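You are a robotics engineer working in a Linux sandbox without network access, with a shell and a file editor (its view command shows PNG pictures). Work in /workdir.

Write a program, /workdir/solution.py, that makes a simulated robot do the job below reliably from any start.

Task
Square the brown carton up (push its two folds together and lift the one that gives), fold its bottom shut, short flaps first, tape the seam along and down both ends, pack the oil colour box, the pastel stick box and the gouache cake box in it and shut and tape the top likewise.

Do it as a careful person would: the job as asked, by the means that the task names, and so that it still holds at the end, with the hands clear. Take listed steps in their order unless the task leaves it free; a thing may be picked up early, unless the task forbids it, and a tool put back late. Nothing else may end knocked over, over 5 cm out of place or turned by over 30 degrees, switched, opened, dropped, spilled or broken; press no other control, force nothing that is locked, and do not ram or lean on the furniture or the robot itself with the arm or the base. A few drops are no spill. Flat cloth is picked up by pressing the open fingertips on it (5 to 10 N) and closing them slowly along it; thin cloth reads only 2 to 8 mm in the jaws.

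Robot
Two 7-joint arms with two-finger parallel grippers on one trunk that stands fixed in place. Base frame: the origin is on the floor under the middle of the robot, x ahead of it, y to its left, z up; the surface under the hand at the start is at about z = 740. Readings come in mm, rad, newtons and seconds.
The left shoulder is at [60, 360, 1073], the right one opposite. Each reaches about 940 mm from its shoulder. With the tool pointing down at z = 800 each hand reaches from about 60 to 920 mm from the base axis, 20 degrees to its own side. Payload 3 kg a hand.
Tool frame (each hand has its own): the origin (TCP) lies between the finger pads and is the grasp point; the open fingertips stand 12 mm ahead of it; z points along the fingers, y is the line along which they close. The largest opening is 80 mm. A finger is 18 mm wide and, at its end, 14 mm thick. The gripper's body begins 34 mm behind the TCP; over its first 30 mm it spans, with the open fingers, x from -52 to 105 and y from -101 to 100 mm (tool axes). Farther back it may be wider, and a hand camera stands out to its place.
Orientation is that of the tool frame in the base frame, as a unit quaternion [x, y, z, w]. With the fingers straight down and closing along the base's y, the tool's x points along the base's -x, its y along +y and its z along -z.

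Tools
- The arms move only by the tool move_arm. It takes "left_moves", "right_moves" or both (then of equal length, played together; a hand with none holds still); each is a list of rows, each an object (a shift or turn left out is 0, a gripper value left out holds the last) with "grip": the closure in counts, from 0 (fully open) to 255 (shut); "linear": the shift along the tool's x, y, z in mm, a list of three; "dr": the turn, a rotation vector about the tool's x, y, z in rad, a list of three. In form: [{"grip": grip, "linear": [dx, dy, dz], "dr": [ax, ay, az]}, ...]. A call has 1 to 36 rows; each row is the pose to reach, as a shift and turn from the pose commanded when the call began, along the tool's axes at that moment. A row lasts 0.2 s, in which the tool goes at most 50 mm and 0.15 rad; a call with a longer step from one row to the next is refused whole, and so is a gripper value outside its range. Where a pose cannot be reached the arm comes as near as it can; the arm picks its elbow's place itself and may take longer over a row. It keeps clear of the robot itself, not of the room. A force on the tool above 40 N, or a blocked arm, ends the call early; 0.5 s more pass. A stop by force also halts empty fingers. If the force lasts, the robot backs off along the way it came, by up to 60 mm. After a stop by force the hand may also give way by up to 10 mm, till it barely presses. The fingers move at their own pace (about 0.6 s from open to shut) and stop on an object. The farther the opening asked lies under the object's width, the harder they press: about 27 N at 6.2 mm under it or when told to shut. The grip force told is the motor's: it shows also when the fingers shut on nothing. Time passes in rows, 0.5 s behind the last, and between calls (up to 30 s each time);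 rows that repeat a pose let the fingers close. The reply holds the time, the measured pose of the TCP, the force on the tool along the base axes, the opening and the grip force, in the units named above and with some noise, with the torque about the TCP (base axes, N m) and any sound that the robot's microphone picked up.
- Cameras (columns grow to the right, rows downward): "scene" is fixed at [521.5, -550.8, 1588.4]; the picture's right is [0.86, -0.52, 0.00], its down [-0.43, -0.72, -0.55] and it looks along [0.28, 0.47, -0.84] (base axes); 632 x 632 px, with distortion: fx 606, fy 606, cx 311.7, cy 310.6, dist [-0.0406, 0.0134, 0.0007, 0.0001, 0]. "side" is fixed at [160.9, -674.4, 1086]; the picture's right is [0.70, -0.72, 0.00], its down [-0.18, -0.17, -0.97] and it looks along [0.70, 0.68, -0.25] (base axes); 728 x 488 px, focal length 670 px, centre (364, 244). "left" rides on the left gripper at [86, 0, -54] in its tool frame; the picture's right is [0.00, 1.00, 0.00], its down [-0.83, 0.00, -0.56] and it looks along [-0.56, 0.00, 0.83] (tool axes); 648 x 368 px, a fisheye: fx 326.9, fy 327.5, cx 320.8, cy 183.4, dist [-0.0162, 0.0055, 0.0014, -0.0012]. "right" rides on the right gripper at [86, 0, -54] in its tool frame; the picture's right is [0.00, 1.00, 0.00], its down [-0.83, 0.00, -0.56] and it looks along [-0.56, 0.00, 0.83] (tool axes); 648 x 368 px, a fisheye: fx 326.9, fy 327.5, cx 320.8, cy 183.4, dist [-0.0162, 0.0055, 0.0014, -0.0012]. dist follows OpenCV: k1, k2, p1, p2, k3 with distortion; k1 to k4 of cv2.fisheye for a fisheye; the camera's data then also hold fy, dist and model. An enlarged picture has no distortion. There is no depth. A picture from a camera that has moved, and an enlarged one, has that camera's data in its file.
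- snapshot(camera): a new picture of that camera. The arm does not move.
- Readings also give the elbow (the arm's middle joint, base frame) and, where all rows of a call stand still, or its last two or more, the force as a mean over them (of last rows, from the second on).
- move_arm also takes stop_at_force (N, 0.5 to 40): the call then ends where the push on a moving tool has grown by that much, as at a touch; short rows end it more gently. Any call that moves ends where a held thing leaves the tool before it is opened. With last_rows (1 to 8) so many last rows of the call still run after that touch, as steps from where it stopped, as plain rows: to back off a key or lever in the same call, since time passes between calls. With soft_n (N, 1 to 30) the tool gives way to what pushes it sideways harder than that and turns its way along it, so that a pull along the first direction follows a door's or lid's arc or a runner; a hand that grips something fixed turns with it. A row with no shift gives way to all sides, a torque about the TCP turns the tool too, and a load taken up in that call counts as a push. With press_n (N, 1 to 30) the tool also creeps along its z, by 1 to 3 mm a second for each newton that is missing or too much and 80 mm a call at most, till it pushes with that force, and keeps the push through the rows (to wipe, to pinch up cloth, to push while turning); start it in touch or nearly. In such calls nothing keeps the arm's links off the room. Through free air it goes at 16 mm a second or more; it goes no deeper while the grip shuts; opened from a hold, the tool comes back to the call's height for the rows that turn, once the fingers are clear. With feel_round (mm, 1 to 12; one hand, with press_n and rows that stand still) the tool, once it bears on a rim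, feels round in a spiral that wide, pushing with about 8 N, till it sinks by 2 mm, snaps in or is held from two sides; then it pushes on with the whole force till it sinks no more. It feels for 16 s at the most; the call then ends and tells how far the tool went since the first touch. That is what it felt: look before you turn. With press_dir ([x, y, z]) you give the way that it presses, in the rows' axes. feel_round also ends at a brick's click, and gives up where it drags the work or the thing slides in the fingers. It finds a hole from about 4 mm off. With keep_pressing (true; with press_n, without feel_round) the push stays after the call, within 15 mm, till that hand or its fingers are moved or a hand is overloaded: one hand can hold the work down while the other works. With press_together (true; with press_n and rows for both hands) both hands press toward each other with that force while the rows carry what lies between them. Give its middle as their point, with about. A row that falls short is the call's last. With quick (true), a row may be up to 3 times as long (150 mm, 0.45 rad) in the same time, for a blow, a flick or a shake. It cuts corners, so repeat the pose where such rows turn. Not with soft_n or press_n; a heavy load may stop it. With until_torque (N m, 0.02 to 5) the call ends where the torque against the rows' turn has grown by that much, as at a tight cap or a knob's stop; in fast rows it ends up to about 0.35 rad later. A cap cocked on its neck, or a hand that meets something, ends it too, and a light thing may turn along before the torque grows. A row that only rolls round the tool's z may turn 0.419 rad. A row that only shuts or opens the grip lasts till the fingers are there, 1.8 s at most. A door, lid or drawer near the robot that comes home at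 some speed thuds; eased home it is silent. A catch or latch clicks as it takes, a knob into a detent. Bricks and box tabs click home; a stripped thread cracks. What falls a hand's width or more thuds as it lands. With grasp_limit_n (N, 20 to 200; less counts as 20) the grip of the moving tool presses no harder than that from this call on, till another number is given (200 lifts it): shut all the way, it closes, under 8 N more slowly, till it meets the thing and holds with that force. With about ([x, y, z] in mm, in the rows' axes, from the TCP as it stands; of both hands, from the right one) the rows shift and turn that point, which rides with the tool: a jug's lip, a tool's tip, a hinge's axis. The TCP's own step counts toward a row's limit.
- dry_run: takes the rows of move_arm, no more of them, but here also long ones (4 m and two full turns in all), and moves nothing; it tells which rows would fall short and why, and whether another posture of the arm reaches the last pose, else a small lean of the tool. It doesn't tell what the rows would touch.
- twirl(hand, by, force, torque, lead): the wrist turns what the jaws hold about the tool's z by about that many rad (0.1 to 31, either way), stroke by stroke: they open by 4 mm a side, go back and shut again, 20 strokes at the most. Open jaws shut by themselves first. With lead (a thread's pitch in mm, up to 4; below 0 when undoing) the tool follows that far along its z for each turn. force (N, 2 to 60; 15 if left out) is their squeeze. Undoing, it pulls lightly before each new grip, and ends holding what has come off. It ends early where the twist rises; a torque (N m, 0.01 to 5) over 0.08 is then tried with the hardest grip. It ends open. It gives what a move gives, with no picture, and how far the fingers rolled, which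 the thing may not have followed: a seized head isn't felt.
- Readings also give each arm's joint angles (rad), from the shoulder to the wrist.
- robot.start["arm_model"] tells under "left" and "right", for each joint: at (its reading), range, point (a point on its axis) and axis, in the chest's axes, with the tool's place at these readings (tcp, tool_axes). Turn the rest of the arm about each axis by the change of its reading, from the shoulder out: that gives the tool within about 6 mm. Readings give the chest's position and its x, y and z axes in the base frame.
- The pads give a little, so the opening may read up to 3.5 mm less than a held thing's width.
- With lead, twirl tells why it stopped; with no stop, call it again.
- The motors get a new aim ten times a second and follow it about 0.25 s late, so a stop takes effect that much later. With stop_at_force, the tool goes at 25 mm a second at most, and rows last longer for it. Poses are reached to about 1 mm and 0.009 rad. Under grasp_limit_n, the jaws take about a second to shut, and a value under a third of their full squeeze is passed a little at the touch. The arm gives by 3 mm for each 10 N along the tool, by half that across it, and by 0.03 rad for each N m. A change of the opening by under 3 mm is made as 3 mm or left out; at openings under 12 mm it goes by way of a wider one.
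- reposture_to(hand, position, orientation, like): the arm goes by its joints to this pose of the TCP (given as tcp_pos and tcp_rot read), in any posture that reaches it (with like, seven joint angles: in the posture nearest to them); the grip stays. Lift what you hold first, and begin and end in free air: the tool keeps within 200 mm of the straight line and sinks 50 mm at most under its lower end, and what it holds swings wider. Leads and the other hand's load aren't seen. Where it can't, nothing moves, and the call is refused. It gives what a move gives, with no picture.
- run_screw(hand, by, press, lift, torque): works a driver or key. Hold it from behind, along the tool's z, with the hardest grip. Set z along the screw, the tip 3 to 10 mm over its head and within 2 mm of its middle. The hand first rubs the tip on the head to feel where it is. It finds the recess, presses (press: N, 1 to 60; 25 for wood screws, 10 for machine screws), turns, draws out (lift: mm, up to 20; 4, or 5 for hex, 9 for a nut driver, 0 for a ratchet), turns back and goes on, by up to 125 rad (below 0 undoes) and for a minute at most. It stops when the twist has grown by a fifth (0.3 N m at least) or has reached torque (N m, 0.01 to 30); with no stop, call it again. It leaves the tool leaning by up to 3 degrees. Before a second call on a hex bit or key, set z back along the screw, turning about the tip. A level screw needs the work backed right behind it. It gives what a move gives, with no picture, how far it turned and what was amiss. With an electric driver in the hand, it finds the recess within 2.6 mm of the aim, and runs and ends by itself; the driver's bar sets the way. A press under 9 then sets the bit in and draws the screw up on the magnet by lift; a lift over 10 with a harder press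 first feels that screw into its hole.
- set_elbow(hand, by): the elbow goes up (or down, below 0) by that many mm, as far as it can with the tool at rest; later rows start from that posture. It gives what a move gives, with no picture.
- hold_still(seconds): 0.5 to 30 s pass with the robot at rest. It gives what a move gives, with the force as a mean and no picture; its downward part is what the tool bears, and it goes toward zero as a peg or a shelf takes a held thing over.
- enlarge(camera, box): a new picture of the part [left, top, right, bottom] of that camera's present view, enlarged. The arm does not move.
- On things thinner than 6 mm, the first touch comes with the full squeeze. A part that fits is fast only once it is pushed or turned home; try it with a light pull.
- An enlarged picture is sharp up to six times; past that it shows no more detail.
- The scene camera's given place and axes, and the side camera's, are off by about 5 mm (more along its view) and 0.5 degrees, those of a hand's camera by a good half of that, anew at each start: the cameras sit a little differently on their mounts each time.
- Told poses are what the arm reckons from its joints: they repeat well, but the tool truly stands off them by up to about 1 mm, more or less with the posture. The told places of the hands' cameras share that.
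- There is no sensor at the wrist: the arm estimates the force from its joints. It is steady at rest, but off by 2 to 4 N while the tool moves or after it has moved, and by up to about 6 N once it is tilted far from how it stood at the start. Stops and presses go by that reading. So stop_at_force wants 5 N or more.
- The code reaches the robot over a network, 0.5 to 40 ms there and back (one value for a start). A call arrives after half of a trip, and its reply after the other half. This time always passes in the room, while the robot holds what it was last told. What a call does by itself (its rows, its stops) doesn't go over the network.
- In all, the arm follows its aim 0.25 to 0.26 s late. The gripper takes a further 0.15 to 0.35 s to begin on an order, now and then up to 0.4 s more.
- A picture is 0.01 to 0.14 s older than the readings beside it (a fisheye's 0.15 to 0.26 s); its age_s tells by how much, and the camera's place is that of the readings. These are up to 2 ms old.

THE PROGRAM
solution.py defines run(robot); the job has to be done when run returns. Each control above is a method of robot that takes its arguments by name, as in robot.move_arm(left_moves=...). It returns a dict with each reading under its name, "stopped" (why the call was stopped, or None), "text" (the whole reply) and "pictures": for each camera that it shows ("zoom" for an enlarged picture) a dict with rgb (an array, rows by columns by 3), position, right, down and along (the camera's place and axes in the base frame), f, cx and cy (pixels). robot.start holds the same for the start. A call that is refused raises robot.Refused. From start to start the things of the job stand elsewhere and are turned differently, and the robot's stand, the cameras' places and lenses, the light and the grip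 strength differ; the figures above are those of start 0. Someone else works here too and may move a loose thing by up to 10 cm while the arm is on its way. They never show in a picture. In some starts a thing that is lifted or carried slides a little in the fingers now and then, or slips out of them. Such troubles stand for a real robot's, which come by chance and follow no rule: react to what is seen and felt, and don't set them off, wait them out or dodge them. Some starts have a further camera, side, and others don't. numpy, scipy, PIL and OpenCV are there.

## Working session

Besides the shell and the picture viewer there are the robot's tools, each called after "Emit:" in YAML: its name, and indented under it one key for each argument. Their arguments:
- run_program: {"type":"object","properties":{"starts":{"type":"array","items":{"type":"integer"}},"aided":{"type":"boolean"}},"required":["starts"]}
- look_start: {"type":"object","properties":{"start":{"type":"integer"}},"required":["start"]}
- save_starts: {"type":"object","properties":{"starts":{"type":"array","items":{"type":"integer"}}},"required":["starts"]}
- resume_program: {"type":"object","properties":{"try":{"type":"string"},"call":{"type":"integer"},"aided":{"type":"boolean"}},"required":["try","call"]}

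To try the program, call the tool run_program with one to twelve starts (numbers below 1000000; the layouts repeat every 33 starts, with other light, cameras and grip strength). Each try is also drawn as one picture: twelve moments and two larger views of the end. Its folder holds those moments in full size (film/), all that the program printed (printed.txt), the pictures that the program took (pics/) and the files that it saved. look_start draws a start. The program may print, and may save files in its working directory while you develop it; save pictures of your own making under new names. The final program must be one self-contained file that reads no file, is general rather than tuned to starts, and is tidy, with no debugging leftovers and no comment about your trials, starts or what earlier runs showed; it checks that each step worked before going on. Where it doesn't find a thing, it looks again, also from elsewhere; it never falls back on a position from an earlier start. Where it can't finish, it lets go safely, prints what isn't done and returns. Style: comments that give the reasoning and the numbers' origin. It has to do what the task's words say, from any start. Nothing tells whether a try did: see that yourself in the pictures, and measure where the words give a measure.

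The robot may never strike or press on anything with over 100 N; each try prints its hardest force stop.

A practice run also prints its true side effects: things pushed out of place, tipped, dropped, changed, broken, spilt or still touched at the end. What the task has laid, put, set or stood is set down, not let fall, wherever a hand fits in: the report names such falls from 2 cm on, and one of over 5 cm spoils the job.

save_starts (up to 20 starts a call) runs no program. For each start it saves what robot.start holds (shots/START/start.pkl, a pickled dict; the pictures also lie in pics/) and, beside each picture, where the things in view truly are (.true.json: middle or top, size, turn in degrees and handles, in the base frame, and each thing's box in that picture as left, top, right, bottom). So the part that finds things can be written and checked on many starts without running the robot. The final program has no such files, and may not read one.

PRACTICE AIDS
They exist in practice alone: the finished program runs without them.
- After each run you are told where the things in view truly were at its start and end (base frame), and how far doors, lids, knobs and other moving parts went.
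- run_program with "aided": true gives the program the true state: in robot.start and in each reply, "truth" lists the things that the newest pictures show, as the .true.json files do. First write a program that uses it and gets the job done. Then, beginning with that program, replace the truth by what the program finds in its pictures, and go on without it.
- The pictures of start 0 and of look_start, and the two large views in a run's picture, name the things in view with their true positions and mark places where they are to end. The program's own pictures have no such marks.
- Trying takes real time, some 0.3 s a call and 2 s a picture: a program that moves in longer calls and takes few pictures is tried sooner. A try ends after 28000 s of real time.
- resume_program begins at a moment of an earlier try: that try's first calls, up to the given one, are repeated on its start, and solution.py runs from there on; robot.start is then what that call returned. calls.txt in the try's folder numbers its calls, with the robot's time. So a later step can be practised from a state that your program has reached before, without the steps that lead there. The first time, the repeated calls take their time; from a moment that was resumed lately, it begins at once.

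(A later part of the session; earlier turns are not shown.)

```bash
cd /workdir; cat src/a_base.py
```

```text
"""Erect a flat carton, tape its bottom, pack three paint boxes, tape its top.

Lengths are in mm, angles in degrees, forces in N; poses are (position, rotation matrix) in the base frame.
"""
from contextlib import suppress
from dataclasses import dataclass, field

import cv2
import numpy as np
from scipy.optimize import minimize
from scipy.spatial.transform import Rotation

# ---------------------------------------------------------------- the things and the robot

TABLE = 740.0                      # height of the bench, from the task's description

# The carton. Creases lie in the middle of the card, so they are a card's thickness wider than the inside.
CARD = 3.6
LENGTH, WIDTH = 220.0, 150.0       # walls from crease to crease
END, SIDE = 111.6, 76.6            # from the middle to the hinges of the short and of the long flaps
FLAP = 75.0
WALL = 96.0                        # height of the long walls
SHORT_DROP = 4.0                   # the short flaps are hinged a card's thickness lower, to lie under the long ones
FLAT_SIZE = (2 * FLAP + WALL, LENGTH + WIDTH)
RIM_UPRIGHT = TABLE + CARD / 2 + WALL        # long flaps' hinges, with the carton on its shut bottom
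RIM_INVERTED = TABLE + FLAP + 1.0 + WALL     # and with it standing on its open top flaps

# The boxes, lowest of the pile first: length, width, height.
BOXES = {'oil colour box': (125.0, 52.0, 30.0), 'pastel stick box': (95.0, 50.0, 26.0),
         'gouache cake box': (110.0, 44.0, 22.0)}

# The tape gun in its own axes: origin in the middle of its outline, x to the nose, z across its flat sides.
GUN_LEVEL = TABLE + 29.0                     # its middle plane when it lies on its side
GUN_GRIP = np.array([-39.0, -17.5, 0.0])     # at the front end of the handle, which ends at -27
GUN_BUTT = np.array([-138.0, -17.5, 0.0])    # at its rear end, where the hand clears the roll however it lies
GUN_ROLL = np.array([34.0, 10.0, 25.0])      # the middle of the roll's upper side
GUN_ROLLER = np.array([140.5, -51.0, 0.0])
ROLLER_RADIUS = 12.0

TIP = 12.5                         # fingertips ahead of the TCP
FINGER = 9.0                       # half a finger's width
OUTWARD = {'left': 1, 'right': -1}
SHOULDER = {'left': np.array([60.0, 360.0, 1073.0]), 'right': np.array([60.0, -360.0, 1073.0])}
HANDS = ('left', 'right')
DOWN = np.diag([-1.0, 1.0, -1.0])  # fingers down, closing along y, camera on the robot's side
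UP = np.array([0.0, 0.0, 1.0])


class Trouble(Exception):
    """A step did not go as planned."""


class Slipped(Trouble):
    """What the fingers held has left them."""


class OutOfReach(Trouble):
    """An arm came to the end of a joint's range."""


# ---------------------------------------------------------------- geometry

def vec(*values):
    return np.array(values, float)


def unit(v):
    return np.asarray(v, float) / np.linalg.norm(v)


def cos_sin(angle):
    return np.cos(np.radians(angle)), np.sin(np.radians(angle))


def rot(axis, angle):
    return Rotation.from_euler(axis, angle, degrees=True).as_matrix()


def wrap(angle, around=0.0, period=360.0):
    return (angle - around + period / 2) % period - period / 2 + around


def bearing(v):
    return np.degrees(np.arctan2(v[1], v[0]))


def pointing_down(yaw, lean=0.0):
    """Fingers down, turned by yaw; a positive lean raises the camera's side, a negative one lowers it."""
    return rot('z', yaw) @ rot('y', lean) @ DOWN


def in_reach(hand, position, rotation):
    """Whether the wrist's centre, 210 behind the TCP and 88 toward the arm, stays 10 short of the stretched arm."""
    wrist = position - 210 * rotation[:, 2] - SHOULDER[hand]
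    along = wrist @ rotation[:, 2]
    return np.hypot(along, np.sqrt(wrist @ wrist - along ** 2) - 88) < 705


@dataclass
class Place:
    """A point and a turn about the vertical: the axes in which a step's moves are laid out."""
    origin: np.ndarray
    yaw: float

    @property
    def turn(self):
        return rot('z', self.yaw)

    def at(self, x, y, z=0.0):
        return self.origin + self.turn @ vec(x, y, z)

    def pose(self, position, rotation):
        return self.at(*position), self.turn @ rotation

    def local(self, points):
        return (points - self.origin) @ self.turn

    def is_near(self, other, distance, angle):
        return np.linalg.norm((self.origin - other.origin)[:2]) < distance and abs(wrap(self.yaw - other.yaw)) < angle


@dataclass
class Standing(Place):
    """The carton on end: origin in the middle of its upper rim, x along the seam and away from the robot."""
    skew: float = 0.0                                                # by how much it is out of square
    flaps: np.ndarray = field(default_factory=lambda: np.zeros(4))   # near, far, right, left; 0 upright, 90 shut


# ---------------------------------------------------------------- the arms

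def counts(opening):
    return int(round(255 * (1 - np.clip(opening, 0, 80) / 80)))


class Arms:
    """Moves the hands along poses given in the base frame, and keeps the last readings."""

    def __init__(self, robot):
        self.robot = robot
        self.last = robot.start
        self.aim = {hand: self.pose(hand) for hand in HANDS}     # rows count from the pose last commanded
        self.holding = dict.fromkeys(HANDS)
        self.heard = ''

    def pose(self, hand):
        return (np.array(self.last[hand + '_tcp_pos'], float),
                Rotation.from_quat(self.last[hand + '_tcp_rot']).as_matrix())

    def force(self, hand):
        return np.array(self.last[hand + '_contact_force'], float)

    def opening(self, hand):
        return self.last[hand + '_opening']

    def _call(self, method, **arguments):
        self.last = getattr(self.robot, method)(**arguments)
        self.heard += ' '.join(line for line in self.last['text'].split('\n') if line.startswith('heard'))

    def _steps(self, ways, step, turn):
        """Cuts the hands' ways into rows, so that both reach each of their way points together."""
        here = {hand: self.aim[hand] for hand in ways}
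        steps = []
        for points in zip(*ways.values()):
            legs = {}
            for hand, (position, rotation) in zip(ways, points):
                p, r = here[hand]
                here[hand] = (p if position is None else position, r if rotation is None else rotation)
                legs[hand] = (p, here[hand][0] - p, r, Rotation.from_matrix(here[hand][1] @ r.T).as_rotvec())
            n = max(max(np.linalg.norm(shift) / step, np.degrees(np.linalg.norm(spin)) / turn)
                    for _, shift, _, spin in legs.values())
            n = max(1, int(np.ceil(n)))
            steps += [{hand: (p + shift * i / n, Rotation.from_rotvec(spin * i / n).as_matrix() @ r)
                       for hand, (p, shift, r, spin) in legs.items()} for i in range(1, n + 1)]
        return steps

    def _row(self, hand, pose, opening):
        p, r = self.aim[hand]
        row = {'linear': (r.T @ (pose[0] - p)).tolist(), 'dr': Rotation.from_matrix(r.T @ pose[1]).as_rotvec().tolist()}
        return row if opening is None else {**row, 'grip': counts(opening)}

    def move(self, ways, step=45.0, turn=8.0, opening=None, until_force=None):
        """Plays {hand: [(position, rotation), ...]}, at most step mm and turn degrees a row; None keeps what is.

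        With until_force it tells whether a touch ended the move; any other stop raises Trouble.
        """
        steps = self._steps(ways, step, turn)
        options = {} if until_force is None else {'stop_at_force': until_force}
        restarts = 0
        while steps:
            batch = steps[:36]
            rows = {hand + '_moves': [self._row(hand, s[hand], opening) for s in batch] for hand in ways}
            self._call('move_arm', **rows, **options)
            stopped = self.last['stopped'] or ''
            if not stopped and 'out of reach' not in self.last['text']:
                self.aim.update(batch[-1])
                steps = steps[36:]
                continue
            self.aim.update({hand: self.pose(hand) for hand in ways})
            if 'left the tool' in stopped:
                hand = 'left' if 'left hand' in stopped else 'right'
                if self.holding[hand] or restarts > 3:
                    self.holding[hand] = None
                    raise Slipped(f'something slipped from the {hand} hand')
                # Shut fingers that push card count as holding it, and stop when it parts from them: just go on.
                restarts += 1
                gaps = [sum(np.linalg.norm(s[hand][0] - self.aim[hand][0]) for hand in ways) for s in batch]
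                rest = steps[int(np.argmin(gaps)):]
                steps = self._steps({hand: [s[hand] for s in rest] for hand in ways}, step, turn)
            elif stopped and until_force is not None:
                return True
            else:
                raise Trouble(stopped) if stopped else OutOfReach('a pose was out of reach')
        return False

    def go(self, hand, *way, **options):
        return self.move({hand: way}, **options)

    def both(self, pose, *stations, **options):
        """Moves both hands through pose(hand, *station) for each station."""
        return self.move({hand: [pose(hand, *station) for station in stations] for hand in HANDS}, **options)

    def shift(self, hand, by, **options):
        return self.go(hand, (self.aim[hand][0] + by, None), **options)

    def trim(self, *hands):
        """In free air, takes the readings for the aim, so that the arm's small lag is not carried into fine work."""
        self.aim.update({hand: self.pose(hand) for hand in hands})

    def grip(self, hand, opening, limit=200):
        """A limit on the force stays, and slows the fingers, until it is lifted by 200."""
        self._call('move_arm', **{hand + '_moves': [{'grip': counts(opening)}]}, grasp_limit_n=limit)

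    def rest(self, seconds=0.5):
        self._call('hold_still', seconds=seconds)

    def yaw(self, hand):
        """The yaw of a hand that points down, counted on past 180 as its last joint has it."""
        position, rotation = self.aim[hand]
        by_joint = OUTWARD[hand] * np.degrees(self.last[hand + '_joint angles'][6]) + bearing(position - SHOULDER[hand])
        return wrap(bearing(rotation[:, 1]) - 90, by_joint)

    def swing(self, hand, position, yaw, lean=0.0):
        """The way to a downward pose that turns the hand the way round that its last joint allows."""
        p0, r0 = self.aim[hand]
        yaw0, lean0 = self.yaw(hand), np.degrees(np.arcsin(r0[2, 0]))
        yaw = wrap(yaw, bearing(position - SHOULDER[hand]) - 45 * OUTWARD[hand])     # the joint runs from -209 to 119
        return [(p0 + (position - p0) * k, pointing_down(yaw0 + (yaw - yaw0) * k, lean0 + (lean - lean0) * k))
                for k in (1 / 3, 2 / 3, 1)]

    def travel(self, hand, position, yaw, lean=0.0, **options):
        self.travel_together({hand: (position, yaw, lean)}, **options)

    def travel_together(self, goals, **options):
        """Through free air to {hand: (position, yaw, lean)}, or to where a stretched arm ends just short of that."""
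        for afresh in (False, True):
            if afresh:
                self.park(*goals)
            with suppress(OutOfReach):
                self.move({hand: self.swing(hand, *goal) for hand, goal in goals.items()}, **options)
            # With the upper arm upright, joints 1 and 3 are in line and may wind themselves up against each other.
            if all(Place(self.aim[hand][0], self.yaw(hand)).is_near(Place(position, yaw), 25, 10)
                   and abs(self.aim[hand][0][2] - position[2]) < 25
                   and (afresh or abs(self.last[hand + '_joint angles'][2]) < 1.9)
                   for hand, (position, yaw, _) in goals.items()):
                return
        raise OutOfReach('a pose was out of reach')

    def park(self, *hands):
        """Up and aside, and into the plain elbow-up posture, from which every step's poses are well in range."""
        for hand in hands:
            side = OUTWARD[hand]
            home, yaw = vec(500, side * 380, 1100), -side * 45
            p = self.aim[hand][0]
            # What is left undone here by a joint at its end, the change of posture makes up for.
            with suppress(OutOfReach):
                self.go(hand, (vec(p[0], p[1], max(p[2], 1000)), None))
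            with suppress(OutOfReach):
                self.go(hand, *self.swing(hand, home, yaw), opening=None if self.holding[hand] else 80)
            if np.linalg.norm(self.aim[hand][0] - home) > 1 or abs(self.last[hand + '_joint angles'][2]) > 0.4:
                self._call('reposture_to', hand=hand, position=home.tolist(),
                           orientation=Rotation.from_matrix(pointing_down(yaw)).as_quat().tolist(),
                           like=[0.0, -0.2, 0.0, 2.2, 0.0, 1.1, -np.pi / 4])
                self.trim(hand)
```

```bash
cd /workdir; sed -n 1,440p src/c_steps.py
```

```text
# ---------------------------------------------------------------- room on the bench

def outline(place, length, width, spacing=8.0):
    """Points all over a rectangle."""
    x, y = np.meshgrid(*(np.linspace(-s / 2, s / 2, int(s / spacing) + 2) for s in (length, width)))
    return place.origin + np.column_stack([x.ravel(), y.ravel(), 0 * x.ravel()]) @ place.turn.T


def clearance(points, rectangles):
    """The least distance, seen from above, from the points to any (place, length, width)."""
    gaps = [np.linalg.norm(np.maximum(np.abs(place.local(points)[:, :2]) - vec(length, width) / 2, 0), axis=1).min()
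            for place, length, width in rectangles]
    return min(gaps, default=1e3)


PACK_LEAN = 22.0       # at this lean the hand, 166 across camera and motor, passes between the spread flaps
PACK_OFFSET = 9.0      # and this far toward its camera from the carton's middle it has equal room on both sides
SHELF = 250.0          # boxes wait left of this y, clear of the flat carton and of the hands that turn it over


class Job:
    """The steps of the task. Each looks before it acts and checks what it did."""

    def __init__(self, robot):
        self.arms = Arms(robot)
        self.eyes = Eyes(robot, self.arms)
        self.edge = self.left_end = self.spot = self.open_bench = None
        self.flat = self.sleeve = self.carton = None      # the carton while it is flat, lies open, stands
        self.gun = self.gun_astray = None                 # the gun's own place, and where to look if it is not there
        self.boxes = {}                                   # those that are not packed yet
        self.squeeze = 19.0                               # mm by which each hand pushes into its fold: about 28 N
        self.passes = 0                                   # of the gun over the seam at hand
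        self.doubts = []                                  # what was given up on, for the report

    def survey(self):
        self.edge, self.left_end, self.flat, self.gun, self.boxes = self.eyes.survey()
        # The carton is to stand near the front edge, away from the instruction card, and about 670 from the right
        # shoulder: that arm has to reach its far end, and to have room for the gun before its near one.
        x = max(self.edge + 123, 628)
        self.spot = Place(vec(x, np.interp(x, (628, 673), (-20, -52)), 0), -6.0)
        self.open_bench = vec(self.edge + 215, -430, 0)       # where the gun can be turned round without meeting anything

    def back_off(self):
        """Sets down what the hands hold and takes them out of the way, so that a step can begin afresh."""
        arms = self.arms
        if self.gun and self.gun_astray is self.gun:
            self.gun_astray = Place(arms.aim['right'][0], 0.0)
        for hand in HANDS:
            with suppress(Trouble):
                if arms.holding[hand] == 'gun':
                    arms.shift(hand, max(self.carton.origin[2] + 260 - arms.aim[hand][0][2], 0) * UP, step=25)
                    self.return_gun()
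                elif arms.holding[hand]:
                    arms.shift(hand, (TABLE + 14 - arms.aim[hand][0][2]) * UP, step=5, until_force=7)
                    arms.holding[hand] = None
                    arms.grip(hand, min(arms.opening(hand) + 25, 80))
            with suppress(Trouble):       # straight up if it can: flaps that rise with the fingers would go along sideways
                back = -arms.aim[hand][1][:, 2]
                arms.shift(hand, 70 * (UP if back[2] > 0.6 else back), step=12)
            with suppress(Trouble):
                arms.park(hand)

    # ------------------------------------------------------------ boxes

    def obstacles(self, but):
        things = [(place, *BOXES[name][:2]) for name, place in self.boxes.items() if name != but]
        return things + ([(self.flat, *FLAT_SIZE)] if self.flat else [])

    def box_grasp(self, name, lean, offsets):
        """The left hand's grasp across a box with most room for the fingers: (position, yaw, room), or None."""
        box, (_, width, _) = self.boxes[name], BOXES[name]
        best = None
        for yaw in (box.yaw, box.yaw + 180):
            joint = wrap(yaw - bearing(box.origin - SHOULDER['left']), -45)
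            for offset in offsets:
                hand = Place(Place(box.origin, yaw).at(-offset, 0, -3), yaw)     # pads on the upper 15 mm of the box
                if not -198 < joint < 108 or not all(
                        in_reach('left', hand.at(0, 0, z), pointing_down(yaw, lean)) for z in (0, 100)):
                    continue
                fingers = np.vstack([outline(Place(hand.at(0, s * (width / 2 + 19), 0), yaw), 22, 20) for s in (-1, 1)])
                room = clearance(fingers, self.obstacles(name))
                score = min(room, 8) - 0.1 * abs(offset) - 0.005 * abs(joint + 90)
                if best is None or score > best[0]:
                    best = (score, hand.origin, yaw, room)
        return best and best[1:]

    def any_grasp(self, name):
        for lean in (0.0, PACK_LEAN):
            grasp = self.box_grasp(name, lean, (0, 12, -12, 24, -24))
            if grasp and grasp[2] > 2:
                return lean, (0, 12, -12, 24, -24)
        return None

    def pick(self, name, lean, offsets):
        """Lifts a box with the left hand. Tells how the hand's yaw and place relate to the box; None if it failed."""
        arms, (_, width, _) = self.arms, BOXES[name]
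        for _ in range(4):
            grasp = self.box_grasp(name, lean, offsets)
            if not grasp:
                return None
            position, yaw, _ = grasp
            arms.travel('left', position + 100 * UP, yaw, lean, opening=width + 20)
            expected, self.boxes[name] = self.boxes[name], self.eyes.box(name, self.boxes[name])
            if np.linalg.norm(self.boxes[name].origin - expected.origin) < 15:
                break
        grasp = self.box_grasp(name, lean, offsets)
        if not grasp or grasp[2] < 1:
            return None
        position, yaw, _ = grasp
        arms.trim('left')
        arms.travel('left', position + 32 * UP, yaw, lean)
        if not arms.go('left', (position, None), step=10, until_force=10):
            arms.grip('left', 0, limit=20)           # the gentlest grip there is
            if width - 5.5 < arms.opening('left') < width + 2:
                arms.holding['left'] = name
                with suppress(Slipped):
                    arms.go('left', (position + 45 * UP, None), step=15)
                    return Place(self.boxes[name].origin, yaw).local(position)
            arms.grip('left', width + 20)
        arms.go('left', (position + 100 * UP, None))
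        self.boxes[name] = self.eyes.box(name, self.boxes[name])
        return None

    def release(self, name, position):
        """Lowers the held box the last bit, gently in case it sits lower in the fingers than thought, and lets go."""
        self.arms.go('left', (position, None), step=5, until_force=7)
        self.arms.holding['left'] = None
        self.arms.grip('left', BOXES[name][1] + 14)

    def shelf_place(self, name):
        """The nearest place on the left that leaves room round the box for the open fingers."""
        length, width, height = BOXES[name]
        gap = self.left_end + 10          # the next bench, which is as high, begins 20 from this one
        places = [Place(vec(x, y, TABLE + height), 0.0) for y in np.arange(SHELF + 5, SHELF + 300, 10)
                  for x in np.arange(self.edge + 85, 795, 20) if abs(y - gap) > width / 2 + 2]
        return next(p for p in places if clearance(outline(p, length - 20, width + 60), self.obstacles(name)) > 22)

    def is_shelved(self, name):
        box = self.boxes[name]
        grasp = self.box_grasp(name, PACK_LEAN, (PACK_OFFSET,))
        return outline(box, *BOXES[name][:2])[:, 1].min() > SHELF - 35 and grasp and grasp[2] > 5

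    def shelve(self, name, lean, offsets):
        held = self.pick(name, lean, offsets)
        if held is None:
            return
        target = self.shelf_place(name)
        yaw = 180.0 if lean or wrap(self.arms.yaw('left') + 90, 45) < 0 else 0.0
        position = Place(target.origin, yaw).at(*held)
        try:
            self.arms.travel('left', position + 45 * UP, yaw, lean)
            self.arms.go('left', (position + 12 * UP, None), step=20)
            self.release(name, position)
            self.boxes[name] = target
        except Slipped:
            self.boxes[name] = Place(self.arms.pose('left')[0] * vec(1, 1, 0) + target.origin[2] * UP, 0.0)
        self.arms.go('left', (self.arms.aim['left'][0] * vec(1, 1, 0) + 870 * UP, None), opening=80)
        self.boxes[name] = self.eyes.box(name, self.boxes[name])

    @staticmethod
    def fingertip(point, heading):
        """The shut fingers' tip on a point, leaning back by 40 degrees, which reaches 90 farther than upright ones."""
        rotation = pointing_down(heading + 180, 40)
        return point - TIP * rotation[:, 2] + FINGER * rotation[:, 0], rotation

    def drag(self, hand, begin, end, heading, press=3.5):
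        """Slides a thing by a point on its top. 3.5 mm give about 8 N; the fingers' friction is twice the bench's."""
        arms = self.arms
        arms.travel(hand, self.fingertip(begin + 25 * UP, heading)[0], heading + 180, 40, opening=2)
        arms.trim(hand)
        for point, above, step in ((begin, 6, 8), (begin, -press, 2.5), (end, -press, 15), (end, 30, 20)):
            arms.go(hand, self.fingertip(point + above * UP, heading), step=step)

    def draw_nearer(self, name):
        """Slides a box that cannot be grasped toward the left shoulder, or out of a jam, under a leaning fingertip."""
        arms, box = self.arms, self.boxes[name]

        def plan():
            others, options, size = self.obstacles(name), [], BOXES[name][:2]
            for hand in HANDS:
                heading = bearing(box.origin - SHOULDER[hand])
                # The finger goes on its middle if it can, else as near to its nearest corner as the finger's width lets it.
                corner = box.turn @ (np.sign(box.local(SHOULDER[hand])) * vec(size[0] / 2 - 18, size[1] / 2 - 13, 0))
                offset = 0 * corner if in_reach(hand, *self.fingertip(box.origin, heading)) else corner
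                if not in_reach(hand, *self.fingertip(box.origin + offset, heading)):
                    continue
                start_gap = min(clearance(outline(box, *size), others), 6)
                for direction in range(0, 360, 15):
                    for distance in range(15, 200, 15):
                        end = Place(Place(box.origin, direction).at(distance, 0), box.yaw)
                        points = outline(end, *size)
                        gap = clearance(points, others)
                        if (gap < max(start_gap, 1) or not in_reach(hand, *self.fingertip(end.origin + offset, heading))
                                or points[:, 0].min() < self.edge + 15 or end.origin[0] > box.origin[0] + 5):
                            break
                        far = np.linalg.norm((end.origin - SHOULDER['left'])[:2])
                        options.append((max(far, 745) - 2 * min(gap, 45) + 0.05 * distance + 20 * (hand == 'right'),
                                        hand, heading, offset, end))
            if not options:
                raise Trouble(f'the {name} can be neither grasped nor slid')
            return min(options, key=lambda option: option[0])[1:]

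        hand, heading, offset, _ = plan()
        arms.park('left' if hand == 'right' else 'right')
        arms.travel(hand, Place(box.origin + offset, heading).at(-80, 0, 110), heading + 180, 20, opening=80)
        box = self.boxes[name] = self.eyes.box(name, box, hand)
        planned, heading, offset, end = plan()
        if planned == hand:
            self.drag(hand, box.origin + offset, end.origin + offset, heading)
            arms.travel(hand, Place(end.origin + offset, heading).at(-80, 0, 110), heading + 180, 20, opening=80)
            self.boxes[name] = self.eyes.box(name, end, hand)
        if hand == 'right':
            arms.park('right')

    def clear_bench(self):
        """Puts the boxes aside: the carton needs their room, and some lie too far off to be taken as packing needs."""
        for _ in range(14):
            waiting = sorted((name for name in self.boxes if not self.is_shelved(name)),
                             key=lambda name: np.linalg.norm(self.boxes[name].origin - SHOULDER['left']))
            if not waiting:
                return self.arms.park('left')
            ready = [name for name in waiting if self.any_grasp(name)]
            if ready:
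                self.shelve(ready[0], *self.any_grasp(ready[0]))
            else:
                self.draw_nearer(waiting[0])
        raise Trouble('the boxes could not be put aside')

    # ------------------------------------------------------------ from flat to standing

    def lay_out_flat(self):
        """Slides the flat carton under the right hand's fingertips to where each hand has one fold before it."""
        arms = self.arms
        target = Place(vec(max(self.edge + 115, 660), -12, TABLE), 0.0)
        for _ in range(8):
            self.flat = flat = self.eyes.flat(self.flat)
            turn = wrap(target.yaw - flat.yaw)
            if np.linalg.norm(flat.origin - target.origin) < 18 and abs(turn) < 4:
                return
            turn = np.clip(1.25 * turn, -120, 120)     # it lags behind the fingers' turn by about a quarter
            yaw = 20 - turn / 2
            arms.travel('right', flat.at(0, 0, 60), yaw, opening=80)
            arms.trim('right')
            press = (12.4 + TIP - 6) * UP             # 6 mm into its top layer are about 14 N
            arms.go('right', (flat.origin + press + 10 * UP, None), step=12)
            arms.go('right', (flat.origin + press, None), step=2)
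            # Its corners swing 222 out, so a large turn is made near the front edge, away from the instruction card.
            pivot = target.origin if abs(turn) < 25 else vec(self.edge + 125, target.origin[1], TABLE)
            arms.go('right', (pivot + press, None), (None, pointing_down(yaw + turn / 2)),
                    (None, pointing_down(yaw + turn)), (target.origin + press, None), step=20, turn=5)
            arms.shift('right', 60 * UP)
            self.flat = target
        raise Trouble('the flat carton could not be slid into place')

    def square_up(self, angle):
        """Pushes the folds together, lifts the one that gives, and opens the sleeve from this angle to past square.

        A crease springs back to about half of its largest bend, so the sleeve is opened far past 90. For that it
        rests on its lower middle crease as a diamond; its two lower walls rise by `left` and `right` degrees.
        """
        arms = self.arms
        crease = Place(self.sleeve.at(0, -LENGTH / 2, 3.5), self.sleeve.yaw)

        def finger(hand, left, right, press, above=0.0):
            folds = {'left': LENGTH * vec(0, *cos_sin(left)), 'right': WIDTH * vec(0, *cos_sin(180 - right))}
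            inward = unit(folds['right'] - folds['left']) * OUTWARD[hand]
            # Past 40 degrees the hand leans out, or its body would meet the upper wall that rises beside it.
            lean = max(0, (right if hand == 'left' else left) - 40)
            rotation = pointing_down(-90 * OUTWARD[hand], -lean)
            on_side = rotation @ vec(FINGER + 3, 0, -9.5 if hand == 'left' else -6)    # the fold bulges by 3
            return crease.pose(folds[hand] + on_side + press * inward + above * UP, rotation)

        def level(angle, press):
            cos, sin = cos_sin(angle)
            left = np.degrees(np.arctan2(WIDTH * sin, LENGTH + WIDTH * cos))
            return left, angle - left, press

        for hand in HANDS:       # both fingers of a hand stand within the 88 mm that the walls are high
            above, rotation = finger(hand, 0, angle, -14, 70)
            arms.travel(hand, above, crease.yaw - 90 * OUTWARD[hand], np.degrees(np.arcsin(rotation[2, 0])), opening=37)
        arms.trim(*HANDS)
        arms.both(finger, (0, angle, -14, 20))
        arms.both(finger, (0, angle, -14), step=8)
        if self.flat:
            arms.both(finger, (0, 1, self.squeeze), step=5)
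            arms.both(finger, (2.5, 1, self.squeeze), (5, 2, self.squeeze), step=4)
            arms.both(finger, (8, 6, 14), level(40, 6), step=10)
            if (arms.force('left') - arms.force('right')) @ crease.turn[:, 1] / 2 > 14:
                arms.both(finger, (3, 2, 3), (0, 1, -14), (0, 1, -14, 70), step=10)
                self.squeeze = min(self.squeeze + 2.5, 23.5)      # the hands stop at 40 N
                return
        else:
            arms.both(finger, (0, angle + 5, 6), level(angle + 20, 5), step=8)
        arms.both(finger, *(level(a, np.interp(a, (60, 105), (4, 2))) for a in (60, 90, 105, 120, 131) if a > angle + 20), step=10)
        # Ease it down on its long wall while its spring still holds it between the fingers.
        arms.both(finger, (36, 80, 2), (28, 72, 2), (19, 67, 2), (10, 64, 2), step=10, turn=4)
        arms.both(finger, (9, 64, -12), (9, 64, -35, 10), (9, 64, -45, 50), step=10)

    def stand_up(self, angle):
        """Takes the lying sleeve by its upper bottom flap and stands it bottom up, with the seam away from the robot."""
        arms, sleeve = self.arms, self.sleeve
        cos, sin = cos_sin(angle)
        level = rot('y', -90) @ pointing_down(90)           # pointing away from the robot, closing up and down
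        depth = 26.0
        grasp = vec(-WALL / 2 - FLAP + depth, -WIDTH * cos, WIDTH * sin + 5)
        arms.travel('right', sleeve.at(-110, -120, 260), 90, opening=50)
        arms.go('right', sleeve.pose(grasp + vec(-65, -100, 70), rot('y', -45) @ pointing_down(90)),
                sleeve.pose(grasp + vec(-60, 0, 0), level))
        arms.go('right', sleeve.pose(grasp, level), step=20)
        arms.grip('right', 0, limit=20)
        if not 1.5 < arms.opening('right') < 6:
            arms.grip('right', 50)
            raise Trouble('the flap was missed')
        arms.holding['right'] = 'carton'
        # It is still 17 out of square. The first short flap will square it, which turns it by that and shifts it.
        place = Place(self.spot.at(-3, -20), self.spot.yaw + 15)
        foot = place.at(-21, -SIDE + 3, RIM_INVERTED + FLAP - depth)
        arms.go('right', sleeve.pose(grasp + 80 * UP, level), step=30)
        arms.go('right', (vec(foot[0] - 30, 30, 1020), rot('y', -45) @ pointing_down(90)),
                (vec(foot[0] + 15, -20, 1015), pointing_down(90)), (foot + 35 * UP, pointing_down(place.yaw)), step=35, turn=6)
        arms.go('right', (foot - 8 * UP, None), step=5, until_force=7)
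        arms.holding['right'] = None
        arms.grip('right', 34)
        arms.shift('right', 80 * UP)
        self.carton = Standing(place.at(0, 0, RIM_INVERTED), place.yaw, -17.0)

    def erect(self):
        for _ in range(6):
            if self.carton:
                return self.look()
            angle = 2.0
            if self.sleeve:
                self.sleeve, angle = self.eyes.lying(self.sleeve)
                self.flat = Place(self.sleeve.at(0, -WIDTH / 2), self.sleeve.yaw) if angle < 9 else None
                self.arms.park(*HANDS)
            if self.flat:
                self.lay_out_flat()
                self.sleeve, angle = Place(self.flat.at(0, WIDTH / 2), self.flat.yaw), 1.0
            if angle < 60:
                self.square_up(angle)
                self.arms.park(*HANDS)
            else:
                self.stand_up(angle)
        raise Trouble('the carton does not open')

    # ------------------------------------------------------------ shutting an end

    def look(self, flaps=None, hands=HANDS):
        """Measures the standing carton anew; flaps are the angles that they should have by now."""
        if flaps is not None:
            self.carton.flaps = vec(*flaps)
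        self.carton = self.eyes.standing(self.carton, hands)
        return self.carton

    def make_way(self, for_hand):
        other = 'right' if for_hand == 'left' else 'left'
        self.arms.go(other, (self.carton.at(-50, OUTWARD[other] * 260, 200), None))

    def crease_short_flap(self, hand):
        """Bends the near (left hand) or far (right hand) short flap in to 120, so that it stays at about 60.

        The empty carton slides under half a newton, so the fingertips bear down on the flap's edge as they lead it.
        The hand works 33 off the middle, where a long flap passes between its body and its camera.
        """
        arms, carton, side = self.arms, self.carton, OUTWARD[hand]
        index = 0 if hand == 'left' else 1
        across = rot('z', carton.skew)
        hinge = vec(-side * END, 0, -SHORT_DROP) + across @ vec(0, side * 33, 0)
        rotation = pointing_down(-90 * side)

        def on_edge(angle, above=0.0):
            cos, sin = cos_sin(angle)
            press = np.interp(angle, (20, 45), (3, 0))
            point = across @ vec(side * (FLAP * sin - CARD / 2 * cos - 4), 0, FLAP * cos + CARD / 2 * sin)
            return carton.pose(hinge + point + (TIP - press + above) * UP, rotation)

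        begin = carton.flaps[index]
        if begin < 30:
            self.make_way(hand)
            arms.travel(hand, on_edge(begin, 35)[0], carton.yaw - 90 * side, opening=2)
            arms.trim(hand)
            arms.go(hand, on_edge(begin, 8), step=20)
            arms.go(hand, *(on_edge(a) for a in np.linspace(begin, 90, 13)), step=8)
            arms.go(hand, *(on_edge(a, 4) for a in (75, 60, 45)), on_edge(45, 80), step=20)
            flaps = carton.flaps.copy()
            flaps[index] = 45
            carton.origin = carton.at(0, -1.5 * carton.skew)
            carton.yaw, carton.skew = carton.yaw + carton.skew, 0.2 * carton.skew
            carton = self.look(flaps)
        # A second stroke, on its face, bends it further. Deeper, the camera's stalk would meet the long flap.
        def on_face(angle, above=0.0):
            cos, sin = cos_sin(min(angle, 90))
            inward = 54 * sin - CARD / 2 * cos - 14        # the shut fingers are 28 thick; their inner edge leads
            below = 27 * cos_sin(max(angle - 90, 0))[1]    # and past 90 their outer one, 27 from the hinge
            return carton.pose(vec(-side * (END - inward), side * 33, -SHORT_DROP)
                               + (54 * cos + CARD / 2 * sin - below + TIP + above) * UP, rotation)

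        begin = carton.flaps[index]
        self.make_way(hand)
        arms.travel(hand, on_face(begin, 60)[0], carton.yaw - 90 * side, opening=2)
        arms.trim(hand)
        arms.go(hand, on_face(begin, 10))
        arms.go(hand, *(on_face(a) for a in (*np.linspace(begin, 90, 5), 128)), step=8)
        arms.go(hand, on_face(90), on_face(70, 3), on_face(55, 10), on_face(55, 90), step=25)
        flaps = carton.flaps.copy()
        flaps[index] = 60
        self.look(flaps)

    def slide(self, way, half, height, lean, clear, squeeze):
        """Comes down on both sides of the carton, squeezes it, and slides it from Place to Place along the way."""
        arms, begin, end = self.arms, way[0], way[-1]

        def pusher(hand, place, out, above=0.0):
            rotation = pointing_down(-90 * OUTWARD[hand], -lean)
            corner = vec(0, OUTWARD[hand] * (half + CARD / 2 + out), self.carton.origin[2] - place.origin[2] + height + above)
            return place.pose(corner - TIP * rotation[:, 2] + FINGER * rotation[:, 0], rotation)

        arms.travel_together({hand: (pusher(hand, begin, clear, 90)[0], begin.yaw - 90 * OUTWARD[hand], -lean)
                              for hand in HANDS}, opening=80)
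        arms.trim(*HANDS)
        arms.both(pusher, (begin, clear, 45), step=25)
        if arms.both(pusher, (begin, clear), step=10, until_force=12):
            raise Trouble('the fingers came down on the carton, not beside it')
        arms.both(pusher, (begin, 0), (begin, -squeeze), step=6)
        stations = [Place(a.origin + (b.origin - a.origin) * k, a.yaw + (b.yaw - a.yaw) * k) for a, b in zip(way, way[1:])
                    for k in np.linspace(0, 1, int(abs(b.yaw - a.yaw) / 5) + 2)[1:]]
        arms.both(pusher, *((place, -squeeze) for place in stations), step=12)
        arms.both(pusher, (end, 15), step=8)
        arms.both(pusher, (end, 25, 70))

    def centre(self):
        """Takes the long flaps between both hands, which sets them upright, and slides the carton to its spot."""
        carton = self.carton
        clear = 22 - 65 * np.sin(np.radians(min(carton.flaps[2:].min(), 0)))
        # The flaps come to bear on the short flaps' edges: about 2 degrees in if those stand, 6 if they are creased.
        self.slide([carton, self.spot], SIDE, 60, 25, clear, 11 if carton.flaps[:2].min() > 45 else 8)
        self.carton = Standing(self.spot.origin + carton.origin[2] * UP, self.spot.yaw, carton.skew, carton.flaps)
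        self.look([*carton.flaps[:2], 0, 0])
```

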